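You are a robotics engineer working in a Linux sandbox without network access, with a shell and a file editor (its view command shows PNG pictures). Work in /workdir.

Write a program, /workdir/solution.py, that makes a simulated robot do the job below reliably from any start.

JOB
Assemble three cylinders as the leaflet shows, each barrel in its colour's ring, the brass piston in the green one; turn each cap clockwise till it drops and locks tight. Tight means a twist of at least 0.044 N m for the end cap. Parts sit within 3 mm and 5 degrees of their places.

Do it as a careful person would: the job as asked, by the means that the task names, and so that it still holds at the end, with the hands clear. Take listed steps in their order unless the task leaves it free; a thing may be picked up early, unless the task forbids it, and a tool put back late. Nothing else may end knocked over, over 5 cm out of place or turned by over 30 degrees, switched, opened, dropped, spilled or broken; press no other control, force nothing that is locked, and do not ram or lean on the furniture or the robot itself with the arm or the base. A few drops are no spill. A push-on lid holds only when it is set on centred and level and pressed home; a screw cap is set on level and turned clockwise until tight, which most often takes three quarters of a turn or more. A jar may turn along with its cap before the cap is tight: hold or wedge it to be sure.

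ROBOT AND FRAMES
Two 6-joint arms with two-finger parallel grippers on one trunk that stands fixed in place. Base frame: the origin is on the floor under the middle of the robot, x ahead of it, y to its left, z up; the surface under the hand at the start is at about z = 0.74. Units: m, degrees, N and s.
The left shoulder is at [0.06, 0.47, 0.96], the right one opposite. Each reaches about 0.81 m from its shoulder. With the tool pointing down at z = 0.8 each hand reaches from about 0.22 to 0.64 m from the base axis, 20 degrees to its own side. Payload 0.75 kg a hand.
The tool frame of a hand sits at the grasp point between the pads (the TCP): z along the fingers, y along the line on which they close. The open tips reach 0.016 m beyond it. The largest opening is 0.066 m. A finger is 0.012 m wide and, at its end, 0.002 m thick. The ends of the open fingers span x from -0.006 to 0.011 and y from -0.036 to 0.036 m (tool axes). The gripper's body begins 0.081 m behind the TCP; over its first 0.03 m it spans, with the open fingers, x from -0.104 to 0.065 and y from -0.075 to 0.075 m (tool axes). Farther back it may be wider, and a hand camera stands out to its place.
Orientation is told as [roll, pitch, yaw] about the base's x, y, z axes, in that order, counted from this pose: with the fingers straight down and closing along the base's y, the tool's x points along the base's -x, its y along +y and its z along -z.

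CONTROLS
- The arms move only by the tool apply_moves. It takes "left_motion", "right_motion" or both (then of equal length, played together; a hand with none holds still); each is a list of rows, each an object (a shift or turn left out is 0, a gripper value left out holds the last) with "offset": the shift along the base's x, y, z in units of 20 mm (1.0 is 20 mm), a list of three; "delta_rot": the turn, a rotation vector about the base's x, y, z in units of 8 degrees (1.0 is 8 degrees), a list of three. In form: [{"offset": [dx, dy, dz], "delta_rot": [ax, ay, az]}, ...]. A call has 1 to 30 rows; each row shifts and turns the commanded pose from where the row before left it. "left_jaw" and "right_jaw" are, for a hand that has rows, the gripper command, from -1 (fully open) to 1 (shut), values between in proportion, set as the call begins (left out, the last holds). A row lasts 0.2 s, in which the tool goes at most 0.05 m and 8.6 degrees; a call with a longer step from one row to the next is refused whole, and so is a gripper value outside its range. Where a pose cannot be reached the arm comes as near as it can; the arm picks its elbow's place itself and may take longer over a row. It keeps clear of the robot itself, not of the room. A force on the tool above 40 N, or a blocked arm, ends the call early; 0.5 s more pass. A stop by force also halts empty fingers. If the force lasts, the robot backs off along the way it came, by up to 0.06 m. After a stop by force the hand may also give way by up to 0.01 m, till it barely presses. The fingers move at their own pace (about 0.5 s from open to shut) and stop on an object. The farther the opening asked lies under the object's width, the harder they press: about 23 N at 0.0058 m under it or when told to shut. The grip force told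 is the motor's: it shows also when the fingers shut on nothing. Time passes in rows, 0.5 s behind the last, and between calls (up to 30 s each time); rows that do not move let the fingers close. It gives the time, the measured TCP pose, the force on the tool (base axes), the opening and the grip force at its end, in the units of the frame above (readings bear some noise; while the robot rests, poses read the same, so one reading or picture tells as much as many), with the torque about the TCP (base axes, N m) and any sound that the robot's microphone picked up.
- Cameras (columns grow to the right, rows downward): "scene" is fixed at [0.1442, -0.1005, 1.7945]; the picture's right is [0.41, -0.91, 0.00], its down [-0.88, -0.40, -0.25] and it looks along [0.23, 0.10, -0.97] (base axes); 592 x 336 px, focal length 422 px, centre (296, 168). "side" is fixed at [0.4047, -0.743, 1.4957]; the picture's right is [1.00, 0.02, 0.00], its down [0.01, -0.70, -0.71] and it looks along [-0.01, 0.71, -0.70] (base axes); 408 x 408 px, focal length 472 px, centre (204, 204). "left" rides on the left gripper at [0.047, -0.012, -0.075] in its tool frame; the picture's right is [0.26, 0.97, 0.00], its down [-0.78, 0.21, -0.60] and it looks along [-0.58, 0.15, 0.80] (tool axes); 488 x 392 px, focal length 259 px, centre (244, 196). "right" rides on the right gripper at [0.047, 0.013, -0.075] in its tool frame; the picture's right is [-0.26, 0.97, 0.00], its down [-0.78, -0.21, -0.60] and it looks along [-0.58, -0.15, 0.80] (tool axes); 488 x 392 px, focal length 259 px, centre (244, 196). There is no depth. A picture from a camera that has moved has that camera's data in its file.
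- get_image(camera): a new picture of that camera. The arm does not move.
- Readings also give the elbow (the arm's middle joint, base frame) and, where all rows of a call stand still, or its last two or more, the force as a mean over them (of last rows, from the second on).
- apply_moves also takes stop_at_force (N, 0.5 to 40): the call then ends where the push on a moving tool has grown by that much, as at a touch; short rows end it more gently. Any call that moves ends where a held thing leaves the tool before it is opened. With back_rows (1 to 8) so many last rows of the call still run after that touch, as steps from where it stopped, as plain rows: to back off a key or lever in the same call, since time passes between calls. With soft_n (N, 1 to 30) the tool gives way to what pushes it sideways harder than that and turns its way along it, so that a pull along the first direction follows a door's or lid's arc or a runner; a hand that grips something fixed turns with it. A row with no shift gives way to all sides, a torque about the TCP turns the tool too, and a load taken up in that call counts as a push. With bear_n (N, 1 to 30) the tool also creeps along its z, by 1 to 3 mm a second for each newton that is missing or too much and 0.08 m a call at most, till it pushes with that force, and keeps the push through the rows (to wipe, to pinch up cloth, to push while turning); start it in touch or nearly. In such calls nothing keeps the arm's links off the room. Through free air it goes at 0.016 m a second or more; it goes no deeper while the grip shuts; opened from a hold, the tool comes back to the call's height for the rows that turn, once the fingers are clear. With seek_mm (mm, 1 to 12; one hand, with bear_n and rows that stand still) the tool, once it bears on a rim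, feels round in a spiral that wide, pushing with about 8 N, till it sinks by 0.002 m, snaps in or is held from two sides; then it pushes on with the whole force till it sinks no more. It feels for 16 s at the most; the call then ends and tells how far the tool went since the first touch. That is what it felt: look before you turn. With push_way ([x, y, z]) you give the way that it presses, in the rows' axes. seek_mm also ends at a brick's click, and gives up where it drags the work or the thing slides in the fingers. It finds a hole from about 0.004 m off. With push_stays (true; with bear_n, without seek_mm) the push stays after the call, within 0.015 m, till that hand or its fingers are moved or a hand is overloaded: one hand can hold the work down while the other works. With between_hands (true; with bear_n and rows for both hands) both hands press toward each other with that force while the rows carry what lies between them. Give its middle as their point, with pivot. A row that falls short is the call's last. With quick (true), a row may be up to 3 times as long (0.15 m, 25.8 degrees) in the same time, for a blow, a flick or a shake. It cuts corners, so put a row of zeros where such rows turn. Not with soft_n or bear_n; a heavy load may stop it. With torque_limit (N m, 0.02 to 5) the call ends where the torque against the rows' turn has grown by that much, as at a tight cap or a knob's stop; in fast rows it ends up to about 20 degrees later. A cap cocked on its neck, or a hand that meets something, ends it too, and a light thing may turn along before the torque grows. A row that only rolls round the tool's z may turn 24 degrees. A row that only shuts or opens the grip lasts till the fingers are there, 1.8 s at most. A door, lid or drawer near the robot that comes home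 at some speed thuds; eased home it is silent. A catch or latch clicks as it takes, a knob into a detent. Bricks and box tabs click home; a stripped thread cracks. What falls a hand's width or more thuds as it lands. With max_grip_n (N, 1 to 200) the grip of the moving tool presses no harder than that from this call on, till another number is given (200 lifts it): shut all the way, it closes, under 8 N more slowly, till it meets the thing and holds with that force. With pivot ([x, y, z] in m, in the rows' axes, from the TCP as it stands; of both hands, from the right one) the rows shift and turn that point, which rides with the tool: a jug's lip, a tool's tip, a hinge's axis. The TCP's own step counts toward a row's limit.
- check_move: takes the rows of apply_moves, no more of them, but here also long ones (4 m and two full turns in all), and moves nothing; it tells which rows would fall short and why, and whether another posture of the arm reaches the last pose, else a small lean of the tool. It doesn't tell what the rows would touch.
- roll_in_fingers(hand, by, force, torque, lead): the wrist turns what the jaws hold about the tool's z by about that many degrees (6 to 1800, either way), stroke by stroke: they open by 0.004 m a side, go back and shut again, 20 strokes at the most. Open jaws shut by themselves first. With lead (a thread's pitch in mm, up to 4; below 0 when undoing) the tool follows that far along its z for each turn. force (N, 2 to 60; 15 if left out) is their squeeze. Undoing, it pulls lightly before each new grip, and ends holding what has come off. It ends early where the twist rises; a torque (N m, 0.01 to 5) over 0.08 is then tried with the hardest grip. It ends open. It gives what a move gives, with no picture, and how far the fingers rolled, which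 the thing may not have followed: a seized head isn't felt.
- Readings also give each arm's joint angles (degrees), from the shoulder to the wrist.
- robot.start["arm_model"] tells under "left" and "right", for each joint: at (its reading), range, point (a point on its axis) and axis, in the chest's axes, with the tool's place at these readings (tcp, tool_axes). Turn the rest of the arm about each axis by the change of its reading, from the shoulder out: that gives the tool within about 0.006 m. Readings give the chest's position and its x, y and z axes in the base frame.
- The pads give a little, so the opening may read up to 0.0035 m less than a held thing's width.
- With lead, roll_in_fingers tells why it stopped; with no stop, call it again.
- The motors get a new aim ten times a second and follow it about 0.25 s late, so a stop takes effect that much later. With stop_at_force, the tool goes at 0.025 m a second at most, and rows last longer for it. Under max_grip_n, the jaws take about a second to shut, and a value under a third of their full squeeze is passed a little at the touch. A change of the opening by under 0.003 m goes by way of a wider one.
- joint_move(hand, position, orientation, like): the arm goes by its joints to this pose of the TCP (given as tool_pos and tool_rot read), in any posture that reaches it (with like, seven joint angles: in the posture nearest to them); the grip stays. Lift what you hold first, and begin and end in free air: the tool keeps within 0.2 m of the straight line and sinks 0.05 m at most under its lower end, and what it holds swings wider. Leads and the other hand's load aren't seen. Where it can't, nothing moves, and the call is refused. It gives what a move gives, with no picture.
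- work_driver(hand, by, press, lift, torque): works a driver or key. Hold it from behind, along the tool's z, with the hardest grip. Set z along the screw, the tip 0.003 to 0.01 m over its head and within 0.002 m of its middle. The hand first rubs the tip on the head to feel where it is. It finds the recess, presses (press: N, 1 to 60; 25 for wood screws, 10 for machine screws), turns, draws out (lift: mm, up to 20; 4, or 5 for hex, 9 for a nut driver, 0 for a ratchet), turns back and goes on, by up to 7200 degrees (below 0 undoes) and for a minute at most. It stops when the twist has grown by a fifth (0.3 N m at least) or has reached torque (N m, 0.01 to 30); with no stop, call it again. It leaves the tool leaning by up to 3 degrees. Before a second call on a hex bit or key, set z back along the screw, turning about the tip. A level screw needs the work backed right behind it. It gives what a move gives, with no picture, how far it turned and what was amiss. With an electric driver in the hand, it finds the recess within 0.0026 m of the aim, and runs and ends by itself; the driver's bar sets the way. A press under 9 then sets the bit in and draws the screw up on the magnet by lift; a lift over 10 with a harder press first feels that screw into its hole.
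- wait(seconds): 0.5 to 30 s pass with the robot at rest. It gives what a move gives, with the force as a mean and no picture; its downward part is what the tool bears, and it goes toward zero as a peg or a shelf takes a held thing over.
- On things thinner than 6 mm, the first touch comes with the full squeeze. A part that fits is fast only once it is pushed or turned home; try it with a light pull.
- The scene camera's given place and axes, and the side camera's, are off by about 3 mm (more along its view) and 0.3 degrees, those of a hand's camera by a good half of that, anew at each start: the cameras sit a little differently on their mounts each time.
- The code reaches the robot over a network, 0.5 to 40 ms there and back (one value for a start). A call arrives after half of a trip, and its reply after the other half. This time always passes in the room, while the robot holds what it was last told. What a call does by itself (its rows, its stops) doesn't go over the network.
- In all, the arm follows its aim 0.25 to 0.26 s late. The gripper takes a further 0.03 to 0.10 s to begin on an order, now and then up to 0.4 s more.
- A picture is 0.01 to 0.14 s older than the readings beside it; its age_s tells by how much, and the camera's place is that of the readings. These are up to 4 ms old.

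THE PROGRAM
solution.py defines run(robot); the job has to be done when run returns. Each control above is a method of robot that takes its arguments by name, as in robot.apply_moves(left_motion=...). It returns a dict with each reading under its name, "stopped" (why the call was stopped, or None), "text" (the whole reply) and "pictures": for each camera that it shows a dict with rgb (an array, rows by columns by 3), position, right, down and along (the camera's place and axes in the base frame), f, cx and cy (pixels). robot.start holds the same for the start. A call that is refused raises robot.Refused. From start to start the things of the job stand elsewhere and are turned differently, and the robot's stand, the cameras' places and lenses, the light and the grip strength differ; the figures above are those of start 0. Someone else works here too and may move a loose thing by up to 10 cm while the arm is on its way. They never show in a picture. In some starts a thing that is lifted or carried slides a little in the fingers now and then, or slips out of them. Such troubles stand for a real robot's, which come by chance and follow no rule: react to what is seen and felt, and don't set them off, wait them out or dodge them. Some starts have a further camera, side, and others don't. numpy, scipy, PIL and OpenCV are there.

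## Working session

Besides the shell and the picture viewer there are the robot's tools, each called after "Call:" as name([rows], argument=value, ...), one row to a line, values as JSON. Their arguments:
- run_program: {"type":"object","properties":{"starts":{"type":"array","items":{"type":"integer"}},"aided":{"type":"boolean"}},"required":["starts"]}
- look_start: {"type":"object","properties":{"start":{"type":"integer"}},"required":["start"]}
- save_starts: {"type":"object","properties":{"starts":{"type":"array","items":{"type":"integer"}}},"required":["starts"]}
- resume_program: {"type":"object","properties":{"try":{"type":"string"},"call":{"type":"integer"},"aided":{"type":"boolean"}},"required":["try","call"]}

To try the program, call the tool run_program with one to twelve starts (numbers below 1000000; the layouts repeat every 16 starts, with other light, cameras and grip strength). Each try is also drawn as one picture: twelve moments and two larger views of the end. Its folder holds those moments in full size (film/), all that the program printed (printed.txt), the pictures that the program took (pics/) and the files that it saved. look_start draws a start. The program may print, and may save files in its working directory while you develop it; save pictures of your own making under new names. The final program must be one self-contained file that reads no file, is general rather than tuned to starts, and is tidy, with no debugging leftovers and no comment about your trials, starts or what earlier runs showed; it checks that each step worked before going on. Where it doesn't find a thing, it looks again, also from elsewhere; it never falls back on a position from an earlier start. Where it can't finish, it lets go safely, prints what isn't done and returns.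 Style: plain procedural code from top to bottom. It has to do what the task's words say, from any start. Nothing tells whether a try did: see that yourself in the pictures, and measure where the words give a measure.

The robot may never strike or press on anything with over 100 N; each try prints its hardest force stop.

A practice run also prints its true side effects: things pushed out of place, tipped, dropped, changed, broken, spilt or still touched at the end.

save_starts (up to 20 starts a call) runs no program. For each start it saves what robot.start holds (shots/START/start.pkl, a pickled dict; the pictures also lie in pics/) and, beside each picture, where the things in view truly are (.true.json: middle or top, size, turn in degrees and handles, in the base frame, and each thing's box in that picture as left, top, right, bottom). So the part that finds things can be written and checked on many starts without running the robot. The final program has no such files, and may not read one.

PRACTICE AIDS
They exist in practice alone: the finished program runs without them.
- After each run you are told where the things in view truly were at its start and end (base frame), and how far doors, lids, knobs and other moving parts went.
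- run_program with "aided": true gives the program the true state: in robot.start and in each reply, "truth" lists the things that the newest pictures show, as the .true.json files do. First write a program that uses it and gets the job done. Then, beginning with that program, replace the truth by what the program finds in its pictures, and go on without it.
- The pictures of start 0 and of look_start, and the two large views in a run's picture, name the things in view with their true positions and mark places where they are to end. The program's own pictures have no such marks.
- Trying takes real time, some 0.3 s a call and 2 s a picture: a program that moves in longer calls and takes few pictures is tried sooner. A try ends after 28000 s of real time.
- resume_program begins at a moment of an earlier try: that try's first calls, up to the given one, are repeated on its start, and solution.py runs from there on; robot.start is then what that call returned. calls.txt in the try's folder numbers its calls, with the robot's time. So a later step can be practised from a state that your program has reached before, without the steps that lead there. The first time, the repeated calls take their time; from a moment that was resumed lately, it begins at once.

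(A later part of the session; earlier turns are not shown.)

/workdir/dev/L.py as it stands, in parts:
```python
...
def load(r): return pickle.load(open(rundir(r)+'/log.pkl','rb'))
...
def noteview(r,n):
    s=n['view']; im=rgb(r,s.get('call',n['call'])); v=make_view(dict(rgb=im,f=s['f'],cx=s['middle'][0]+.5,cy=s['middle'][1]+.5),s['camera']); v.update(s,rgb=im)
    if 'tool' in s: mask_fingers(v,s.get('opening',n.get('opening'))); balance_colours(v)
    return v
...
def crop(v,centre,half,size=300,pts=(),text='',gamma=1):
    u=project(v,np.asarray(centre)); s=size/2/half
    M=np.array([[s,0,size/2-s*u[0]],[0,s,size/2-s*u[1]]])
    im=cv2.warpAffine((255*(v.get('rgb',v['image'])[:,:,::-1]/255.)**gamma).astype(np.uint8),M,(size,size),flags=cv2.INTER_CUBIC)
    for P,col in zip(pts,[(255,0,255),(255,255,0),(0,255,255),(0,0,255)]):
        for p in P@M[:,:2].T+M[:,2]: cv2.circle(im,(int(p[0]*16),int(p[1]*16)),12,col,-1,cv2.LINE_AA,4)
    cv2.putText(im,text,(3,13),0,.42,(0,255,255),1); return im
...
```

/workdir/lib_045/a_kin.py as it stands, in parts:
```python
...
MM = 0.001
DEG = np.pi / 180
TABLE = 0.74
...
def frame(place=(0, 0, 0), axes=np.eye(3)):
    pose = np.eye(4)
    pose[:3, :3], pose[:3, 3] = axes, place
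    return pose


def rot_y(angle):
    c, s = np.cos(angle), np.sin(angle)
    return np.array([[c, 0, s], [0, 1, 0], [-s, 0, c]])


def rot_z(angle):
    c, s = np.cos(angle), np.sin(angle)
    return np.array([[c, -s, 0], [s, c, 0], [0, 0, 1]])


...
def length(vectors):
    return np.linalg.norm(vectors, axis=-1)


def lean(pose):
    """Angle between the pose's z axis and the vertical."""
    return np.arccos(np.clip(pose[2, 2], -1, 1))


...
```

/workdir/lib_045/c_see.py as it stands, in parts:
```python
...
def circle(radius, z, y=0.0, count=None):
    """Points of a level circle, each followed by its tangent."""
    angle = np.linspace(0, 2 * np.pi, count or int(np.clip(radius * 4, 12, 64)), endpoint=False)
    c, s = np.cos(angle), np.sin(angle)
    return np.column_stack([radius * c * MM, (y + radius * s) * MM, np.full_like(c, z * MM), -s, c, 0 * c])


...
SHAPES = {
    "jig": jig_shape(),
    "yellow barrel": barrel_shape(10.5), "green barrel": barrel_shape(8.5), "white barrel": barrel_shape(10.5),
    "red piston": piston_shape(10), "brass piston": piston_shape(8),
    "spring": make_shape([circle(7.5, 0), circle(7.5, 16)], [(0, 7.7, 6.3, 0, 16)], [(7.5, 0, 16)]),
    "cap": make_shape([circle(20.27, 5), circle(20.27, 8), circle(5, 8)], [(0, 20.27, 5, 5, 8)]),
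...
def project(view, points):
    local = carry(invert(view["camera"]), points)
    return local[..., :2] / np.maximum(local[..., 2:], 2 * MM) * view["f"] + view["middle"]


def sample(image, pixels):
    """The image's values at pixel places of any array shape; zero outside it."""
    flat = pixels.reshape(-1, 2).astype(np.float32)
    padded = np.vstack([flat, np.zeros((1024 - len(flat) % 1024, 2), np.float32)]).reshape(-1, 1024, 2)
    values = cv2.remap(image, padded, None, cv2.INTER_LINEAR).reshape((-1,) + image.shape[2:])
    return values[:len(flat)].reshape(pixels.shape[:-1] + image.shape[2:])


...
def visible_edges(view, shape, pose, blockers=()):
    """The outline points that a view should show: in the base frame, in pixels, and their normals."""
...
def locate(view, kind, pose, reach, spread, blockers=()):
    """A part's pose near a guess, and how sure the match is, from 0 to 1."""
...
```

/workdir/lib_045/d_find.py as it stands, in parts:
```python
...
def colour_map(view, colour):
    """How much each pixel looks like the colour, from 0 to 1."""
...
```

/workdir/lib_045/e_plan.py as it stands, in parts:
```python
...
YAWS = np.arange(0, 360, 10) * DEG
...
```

```bash
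cd /workdir/dev && cat > t66.py <<'EOF'
from L import *
import L
L.dbg=lambda *a:None
tiles=[]
for r in ('045_start21001','041_start57','037_start41'):
    D=load(r)
    for n in D['notes']:
        if n['tag']=='examine' and n['fits'][0][0]=='red piston' and length(n['fits'][0][1][:2,3]-(.45,-.175))<.025:
            v=noteview(r,n); kind='red piston'; p0=frame((*n['fits'][0][1][:2,3],TABLE))
            pose,score=locate(v,kind,p0,6*MM,(5,5,.05,.5,.5,.01))
            beside=project(v,pose[:3,3]+circle(13,0)[:,:3]); wh=sample(colour_map(v,'white'),beside).mean()
            propped=frame((0,0,.01*np.sin(18*DEG)),rot_y(18*DEG))
            G=[pose]+[frame(pose[:3,3],rot_z(y))@propped@frame(axes=rot_z(-y)) for y in YAWS[::6]]
            F=[locate(v,kind,g,4*MM,(5,5,.05,10,10,.01)) for g in G]; b=max(F,key=lambda f:f[1])
            print(r,n['call'],'%.2f white %.2f'%(score,wh),np.array([f[1] for f in F]),'lean %.0f'%(lean(b[0])/DEG),b[0][:2,2],'used %.0f'%(lean(n['fits'][0][1])/DEG))
            tiles.append(np.vstack([crop(v,pose[:3,3]+(0,0,.008),50,190),crop(v,pose[:3,3]+(0,0,.008),50,190,pts=[visible_edges(v,SHAPES[kind],b[0])[1]])]))
cv2.imwrite('m3.png',np.hstack(tiles[:8]))
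EOF
sed -n '/^def crop/,/^def /p' L.py | head -12; python3 t66.py
```

```text
def crop(v,centre,half,size=300,pts=(),text='',gamma=1):
    u=project(v,np.asarray(centre)); s=size/2/half
    M=np.array([[s,0,size/2-s*u[0]],[0,s,size/2-s*u[1]]])
    im=cv2.warpAffine((255*(v.get('rgb',v['image'])[:,:,::-1]/255.)**gamma).astype(np.uint8),M,(size,size),flags=cv2.INTER_CUBIC)
    for P,col in zip(pts,[(255,0,255),(255,255,0),(0,255,255),(0,0,255)]):
        for p in P@M[:,:2].T+M[:,2]: cv2.circle(im,(int(p[0]*16),int(p[1]*16)),12,col,-1,cv2.LINE_AA,4)
    cv2.putText(im,text,(3,13),0,.42,(0,255,255),1); return im
def sheet(ims,cols,out='/workdir/v/a.png'):
045_start21001 241 0.55 white 0.25 [0.61 0.43 0.41 0.48 0.47 0.44 0.4 ] lean 3 [ 0.01 -0.04] used 0
045_start21001 243 0.58 white 0.23 [0.6  0.56 0.57 0.55 0.56 0.61 0.52] lean 11 [-0.11 -0.17] used 0
045_start21001 245 0.41 white 0.02 [0.46 0.44 0.45 0.53 0.56 0.51 0.42] lean 19 [-0.33 -0.  ] used 0
045_start21001 266 0.49 white 0.10 [0.61 0.48 0.5  0.52 0.63 0.58 0.57] lean 14 [-0.24 -0.  ] used 6
045_start21001 268 0.53 white 0.04 [0.54 0.46 0.48 0.5  0.65 0.59 0.58] lean 16 [-0.27 -0.05] used 6
041_start57 245 0.64 white 0.24 [0.67 0.63 0.57 0.63 0.69 0.7  0.59] lean 17 [-0.18 -0.22] used 0
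041_start57 247 0.51 white 0.05 [0.51 0.6  0.47 0.57 0.77 0.65 0.49] lean 19 [-0.32 -0.02] used 0
037_start41 240 0.63 white 0.20 [0.68 0.59 0.56 0.57 0.69 0.66 0.5 ] lean 19 [-0.33  0.01] used 0
037_start41 242 0.45 white 0.03 [0.48 0.62 0.56 0.57 0.67 0.77 0.53] lean 15 [-0.15 -0.2 ] used 15
```

View /workdir/dev/m3.png

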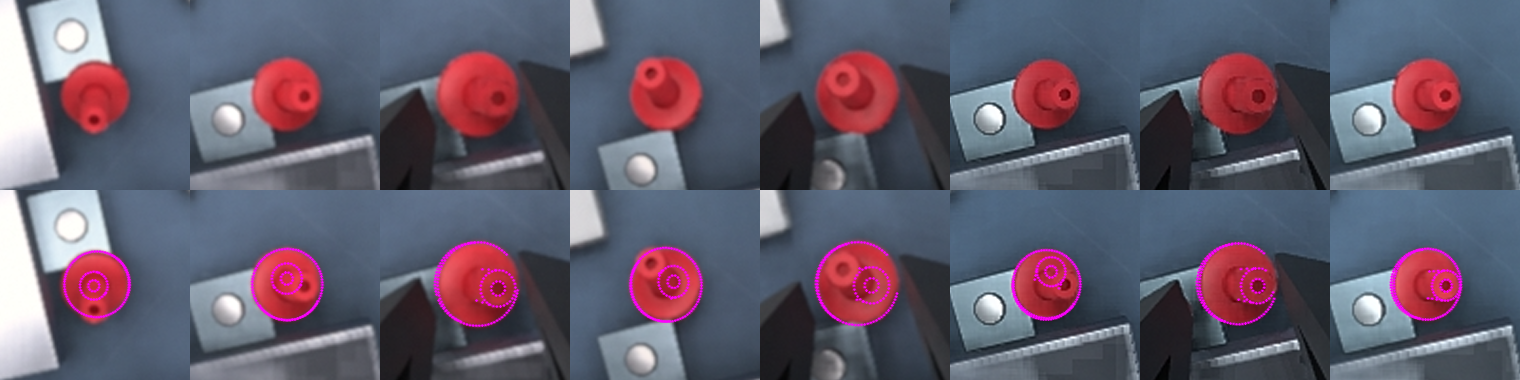

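```bash
cd /workdir; ls; cmp solution.py solution_045.py && echo same; wc solution.py lib/*; python3 dev/lint.py
```

```text
build.py
dev
exp
lib
lib_034
lib_036
lib_040
lib_041
lib_042
lib_045
lib_ok033
lib_old1
lib_old2
lib_old3
pics
runs
shots
solution.py
solution_033.py
solution_040.py
solution_042.py
solution_045.py
start0
v
same
  1696  10638  80790 solution.py
   138    680   5018 lib/a_kin.py
   170    998   7924 lib/b_move.py
   349   2348  17916 lib/c_see.py
   151   1076   8070 lib/d_find.py
   148    982   6984 lib/e_plan.py
   227   1418  11099 lib/f_survey.py
   322   2092  15998 lib/g_handle.py
   154   1091   8278 lib/h_finish.py
    78    291   2674 lib/i_run.py
  3433  21614 164751 total
['yellow barrel', 'green barrel', 'max_grip_n', '_jaw', 'position', 'no ', ' is to be seen', 'gripped', ' does not go in', 'perched', '_grip_width', 'offset', 'delta_rot', 'down', 'along', ' has slipped', 'Stopped:', 'Not done: the ', ' ring', 'rgb', '_tool_pos', '_motion', 'cx', 'cy', '_tool_rot']
```

```bash
cd /workdir; cat lib/a_kin.py lib/b_move.py
```

```text
"""Assembles three cylinders in the jig: barrels, then pistons, then springs, then bayonet caps.

Poses are 4 x 4 matrices in the base frame, lengths are metres and joint angles radians.
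"""
import itertools

import cv2
import numpy as np
from scipy.spatial.transform import Rotation

MM = 0.001
DEG = np.pi / 180
TABLE = 0.74
SIDES = {"left": 1, "right": -1}


# ---------------------------------------------------------------- poses

def frame(place=(0, 0, 0), axes=np.eye(3)):
    pose = np.eye(4)
    pose[:3, :3], pose[:3, 3] = axes, place
    return pose


def rot_y(angle):
    c, s = np.cos(angle), np.sin(angle)
    return np.array([[c, 0, s], [0, 1, 0], [-s, 0, c]])


def rot_z(angle):
    c, s = np.cos(angle), np.sin(angle)
    return np.array([[c, -s, 0], [s, c, 0], [0, 0, 1]])


def invert(pose):
    return frame(-pose[:3, 3] @ pose[:3, :3], pose[:3, :3].T)


def carry(pose, points):
    """Points given in the pose's own frame, told in the frame outside it."""
    return np.asarray(points) @ pose[:3, :3].T + pose[:3, 3]


def raised(pose, height):
    return frame((0, 0, height)) @ pose


def nudged(pose, step):
    """The pose shifted by step[:3] and turned on the spot by the rotation vector step[3:]."""
    return frame(pose[:3, 3] + step[:3], Rotation.from_rotvec(step[3:]).as_matrix() @ pose[:3, :3])


def step_between(a, b):
    turn = Rotation.from_matrix(b[:3, :3] @ a[:3, :3].T).as_rotvec()
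    return np.concatenate([b[:3, 3] - a[:3, 3], turn])


def length(vectors):
    return np.linalg.norm(vectors, axis=-1)


def lean(pose):
    """Angle between the pose's z axis and the vertical."""
    return np.arccos(np.clip(pose[2, 2], -1, 1))


def bearing(way):
    return np.arctan2(way[1], way[0])


def grid(*axes):
    return np.stack(np.meshgrid(*axes, indexing="ij"), -1).reshape(-1, len(axes))


# ---------------------------------------------------------------- arm model

SHOULDER = {"left": np.array([0.06, 0.47, 0.96]), "right": np.array([0.06, -0.47, 0.96])}
UPPER_ARM, FOREARM, WRIST, ELBOW_CRANK = 0.30585, 0.3, 0.1997, 11.227 * DEG
JOINT_SIGNS = {"left": np.array([-1, 1, 1, -1, 1, -1]), "right": np.ones(6)}
JOINT_LOW = np.array([-120, -70, 24, -120, 9, -170]) * DEG
JOINT_HIGH = np.array([120, 69.5, 160, 120, 120, 170]) * DEG
# Spread of the arm's errors: joint offsets, sag per metre of lever, shift of the stand.
ERROR_SPREAD = np.r_[np.array([2, 1, 1, 3, 2, 3]) * DEG, np.array([0.01, 1, 2, 6, 6, 0.01]) * DEG,
                     12 * MM, 12 * MM, 5 * MM]


def forward(hand, q):
    """Tool pose for the joints waist, shoulder, elbow, forearm roll, wrist pitch and wrist roll."""
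    forearm = rot_z(q[0]) @ rot_y(q[1] + q[2])
    axes = forearm @ rot_z(q[3]) @ rot_y(q[4]) @ rot_z(q[5])
    upper = rot_z(q[0]) @ rot_y(q[1] + ELBOW_CRANK)
    return frame(SHOULDER[hand] + UPPER_ARM * upper[:, 2] + FOREARM * forearm[:, 2] + WRIST * axes[:, 2], axes)


def inverse(hand, pose):
    """Joints for a tool pose; beyond reach, those of the stretched arm."""
    wrist = pose[:3, 3] - WRIST * pose[:3, 2] - SHOULDER[hand]
    bend = np.arccos(np.clip((wrist @ wrist - UPPER_ARM ** 2 - FOREARM ** 2) / (2 * UPPER_ARM * FOREARM), -1, 1))
    waist = np.arctan2(wrist[1], wrist[0])
    upper = (np.arctan2(np.hypot(*wrist[:2]), wrist[2])
             - np.arctan2(FOREARM * np.sin(bend), UPPER_ARM + FOREARM * np.cos(bend)))
    rest = (rot_z(waist) @ rot_y(upper + bend)).T @ pose[:3, :3]
    return np.array([waist, upper - ELBOW_CRANK, bend + ELBOW_CRANK, np.arctan2(rest[1, 2], rest[0, 2]),
                     np.arccos(np.clip(rest[2, 2], -1, 1)), np.arctan2(rest[2, 1], -rest[2, 0])])


def jacobian(q, point=(0, 0, 0)):
    """Shift of a point of the tool, and turn of the tool, for a unit turn of each joint."""
    waist = rot_z(q[0])
    forearm = waist @ rot_y(q[1] + q[2])
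    rolled = forearm @ rot_z(q[3])
    tool = rolled @ rot_y(q[4]) @ rot_z(q[5])
    elbow = UPPER_ARM * (waist @ rot_y(q[1] + ELBOW_CRANK))[:, 2]
    wrist = elbow + FOREARM * forearm[:, 2]
    axes = np.array([waist[:, 2], waist[:, 1], waist[:, 1], forearm[:, 2], rolled[:, 1], tool[:, 2]])
    pivots = np.array([np.zeros(3), np.zeros(3), elbow, wrist, wrist, wrist])
    return np.vstack([np.cross(axes, wrist + WRIST * tool[:, 2] + tool @ point - pivots).T, axes.T])


def joint_error(arm, q):
    return arm["errors"][:6] - arm["errors"][6:12] * jacobian(q)[2]


def true_pose(arm, q=None):
    """Where the tool truly is when its joints read q (by default, as they read now)."""
    q = arm["q"] if q is None else q
    return frame(arm["errors"][12:]) @ forward(arm["hand"], q + joint_error(arm, q))


def joints_for(arm, pose):
    """The joint readings at which the tool truly has this pose."""
    q = inverse(arm["hand"], frame(-arm["errors"][12:]) @ pose)
    return q - joint_error(arm, q - arm["errors"][:6])


def outward(arm, place):
    """Level axes whose x points from the arm's shoulder to the place."""
    return rot_z(bearing(place - SHOULDER[arm["hand"]]))


# ---------------------------------------------------------------- motion

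# Half the dead band that friction gives each joint, its droop per metre of lever, its stiffness in N m per radian.
PLAY = np.array([0.14, 0.6, 0.35, 0.12, 0.1, 0.3]) * DEG
DROOP = np.array([0, 2.1, 1.7, 1.8, 1.5, 0]) * DEG
STIFFNESS = np.array([45, 260, 240, 60, 55, 10])
FULL_OPENING = 66 * MM
ROW_UNITS = np.repeat([20 * MM, 8 * DEG], 3)
PINCH = np.array([4.2, 0, 12]) * MM


def new_arm(robot, hand):
    arm = {"robot": robot, "hand": hand, "errors": np.zeros(len(ERROR_SPREAD)), "sightings": [],
           "side": np.zeros(6), "wiggle": 1.2 * DEG, "held": None, "parked": False, "camera known": False,
           "shunned": [], "elbow slack": 0.0}
    take_readings(arm, robot.start)
    arm["aim"], arm["command"] = arm["q"], forward(hand, arm["q"])
    arm["mount"] = invert(forward(hand, arm["q"])) @ camera_pose(robot.start["pictures"][hand])
    return arm


def take_readings(arm, reply):
    """Notes a reply's readings; the tool pose and the joint angles are merged into one set of joints."""
    hand = arm["hand"]
    axes = Rotation.from_euler("xyz", reply[hand + "_tool_rot"], degrees=True).as_matrix() @ rot_y(np.pi)
    q = np.radians(np.delete(reply[hand + "_joint angles"], 2)) * JOINT_SIGNS[hand]
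    weight = np.repeat([DEG / MM, 1], 3)
    miss = step_between(forward(hand, q), frame(reply[hand + "_tool_pos"], axes)) * weight
    system = np.vstack([jacobian(q) * weight[:, None], np.eye(6)])
    arm["q"] = q + np.linalg.lstsq(system, np.r_[miss, np.zeros(6)], rcond=None)[0]
    arm["opening"], arm["push"] = reply[hand + "_grip_width"], reply[hand + "_force"][2]
    arm["reply"] = reply


def balanced(q, push=0.0):
    """The command under which the joints rest at q while the fingers bear down with push newtons."""
    return q + jacobian(q, PINCH)[2] * (DROOP - push / STIFFNESS)


def hold_here(arm):
    """Commands the pose that the arm has, so that its command is known again after a stop."""
    arm["aim"], arm["side"] = arm["q"], np.zeros(6)
    arm["command"] = forward(arm["hand"], balanced(arm["q"]))
    angles = Rotation.from_matrix(arm["command"][:3, :3] @ rot_y(np.pi)).as_euler("xyz", degrees=True)
    try:
        take_readings(arm, arm["robot"].joint_move(
            hand=arm["hand"], position=arm["command"][:3, 3].tolist(), orientation=angles.tolist(),
            like=list(arm["reply"][arm["hand"] + "_joint angles"])))
    except arm["robot"].Refused:
        arm["command"] = forward(arm["hand"], arm["q"])


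def send(arm, rows, **options):
    """Plays the rows, and notes how far the elbow's command lies from where its motor would be idle."""
    for first in range(0, len(rows), 30):
        reply = arm["robot"].apply_moves(**{arm["hand"] + "_motion": rows[first:first + 30]}, **options)
        take_readings(arm, reply)
        if reply["stopped"]:
            hold_here(arm)
            if any(rows):
                raise RuntimeError(reply["stopped"])
    torque = jacobian(arm["q"])[:, 2] @ np.r_[reply[arm["hand"] + "_force"], reply[arm["hand"] + "_torque"]]
    slack = (inverse(arm["hand"], arm["command"]) - balanced(arm["q"]))[2] + torque / STIFFNESS[2]
    arm["elbow slack"] += 0.3 * (np.clip(slack, -1.5 * DEG, 1.5 * DEG) - arm["elbow slack"])


def poses_between(hand, start, end):
    """Poses, at most one row apart, that lead evenly from one set of joints to another."""
    count = 1
    while True:
        poses = [forward(hand, q) for q in np.linspace(start, end, count + 1)]
        steps = np.array([step_between(a, b) for a, b in zip(poses, poses[1:])])
        excess = max(length(steps[:, :3]).max() / 0.04, length(steps[:, 3:]).max() / (8.4 * DEG))
        if excess <= 1:
            return poses[1:]
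        count = int(np.ceil(count * excess))


def rows_to(arm, q):
    """The rows that move the arm's command to these joints, rounded as the robot would round them."""
    rows = []
    for pose in poses_between(arm["hand"], inverse(arm["hand"], arm["command"]), q):
        step = np.round(step_between(arm["command"], pose) / ROW_UNITS / 0.005) * 0.005
        arm["command"] = nudged(arm["command"], step * ROW_UNITS)
        rows.append({"offset": step[:3].tolist(), "delta_rot": step[3:].tolist()})
    return rows


def within_range(path):
    """A list of joint readings, with each joint held at its end where the path would pass that."""
    return np.clip(np.unwrap(path, axis=0), JOINT_LOW - 2 * DEG, JOINT_HIGH + DEG)


def drive(arm, path, rest=2, push=0.0, **options):
    """Follows a list of joint readings, allowing for friction, while bearing down with push newtons."""
    rows = []
    for q, force in zip(within_range([arm["aim"], *path])[1:], np.broadcast_to(push, len(path))):
        arm["side"] = np.clip(arm["side"] + (q - arm["aim"]) / (0.1 * DEG), -1, 1)
        if force:
            arm["side"][1] = 1
        rows += rows_to(arm, balanced(q, force) + arm["side"] * PLAY)
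        arm["aim"] = q
    send(arm, rows + [{}] * rest, **options)
    if abs(arm["q"] - arm["aim"])[:5].max() > 2.5 * DEG:
        dbg("  short", arm["q"] / DEG, arm["aim"] / DEG)  #D
        arm["shunned"].append(arm["aim"])
        hold_here(arm)
        raise RuntimeError("the arm has fallen short")


def line(arm, start, goal, pace):
    """Joints that lead the tool in a straight line, by pace at a time."""
    step = step_between(start, goal)
    count = int(max(length(step[:3]) / pace, length(step[3:]) / (7 * DEG))) + 1
    return [joints_for(arm, nudged(start, step * (i + 1) / count)) for i in range(count)]


def glide(arm, goal, pace=10 * MM, **options):
    drive(arm, line(arm, true_pose(arm, arm["aim"]), goal, pace), **options)


def joint_step(arm, miss, point, free):
    """The turns of the free joints that shift a point of the tool by miss[:3], and turn it by miss[3:] if they can."""
    weight = np.array([1, 1, 1, 0.02, 0.02, 0.02])
    turns = np.linalg.lstsq(jacobian(arm["q"], point) * free * weight[:, None], miss * weight, rcond=None)[0]
    return turns * free


def trim(arm, turns):
    """Turns the joints a little, without bearing down hard.

    A joint that has stuck is urged on harder, and one that is to stay is eased. The arm ignores tiny
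    orders, so each comes with a small roll of the wrist, to and fro.
    """
    rest, side = balanced(arm["q"]), np.sign(turns)
    rest[2] += arm["elbow slack"]
    urge = inverse(arm["hand"], arm["command"]) - rest
    urge[:3] = (side * np.maximum(side * urge, 0.7 * PLAY))[:3]
    urge[5] = arm["wiggle"] = -arm["wiggle"]
    command = rest + np.clip(urge + turns, -3 * DEG, 3 * DEG)
    command[1] = min(command[1], balanced(arm["q"], 9.0)[1] + PLAY[1])
    send(arm, rows_to(arm, command))
    arm["aim"], arm["side"] = arm["q"], np.zeros(6)


def settle(arm, goal, across=0.9 * MM, upward=1.6 * MM, point=PINCH, tries=10):
    """In free air: trims the joints till a point of the tool is where the goal pose has it.

    The big joints move in jerks, so the last millimetres are left to the wrist.
    """
    for _ in range(tries):
        pose = true_pose(arm)
        miss = np.r_[carry(goal, point) - carry(pose, point), step_between(pose, goal)[3:]]
        if length(miss[:2]) < across and abs(miss[2]) < upward and length(miss[3:5]) < DEG + across / WRIST:
            return True
        off = abs(joints_for(arm, goal) - arm["q"]) / DEG
        free = np.array([off[0] > 0.3, abs(miss[2]) > 0.8 * upward or off[2] > 0.8, off[2] > 0.8, 1, 1, 1])
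        trim(arm, 0.6 * joint_step(arm, miss, point, free))
    dbg("   unsettled", miss / np.repeat([MM, DEG], 3))  #D
    return False


def jaw_order(arm, opening, force=200):
    return {arm["hand"] + "_jaw": float(np.clip(1 - 2 * opening / FULL_OPENING, -1, 1)), "max_grip_n": force}


def set_jaws(arm, opening, force=200, rows=4):
    send(arm, [{}] * rows, **jaw_order(arm, opening, force))
```

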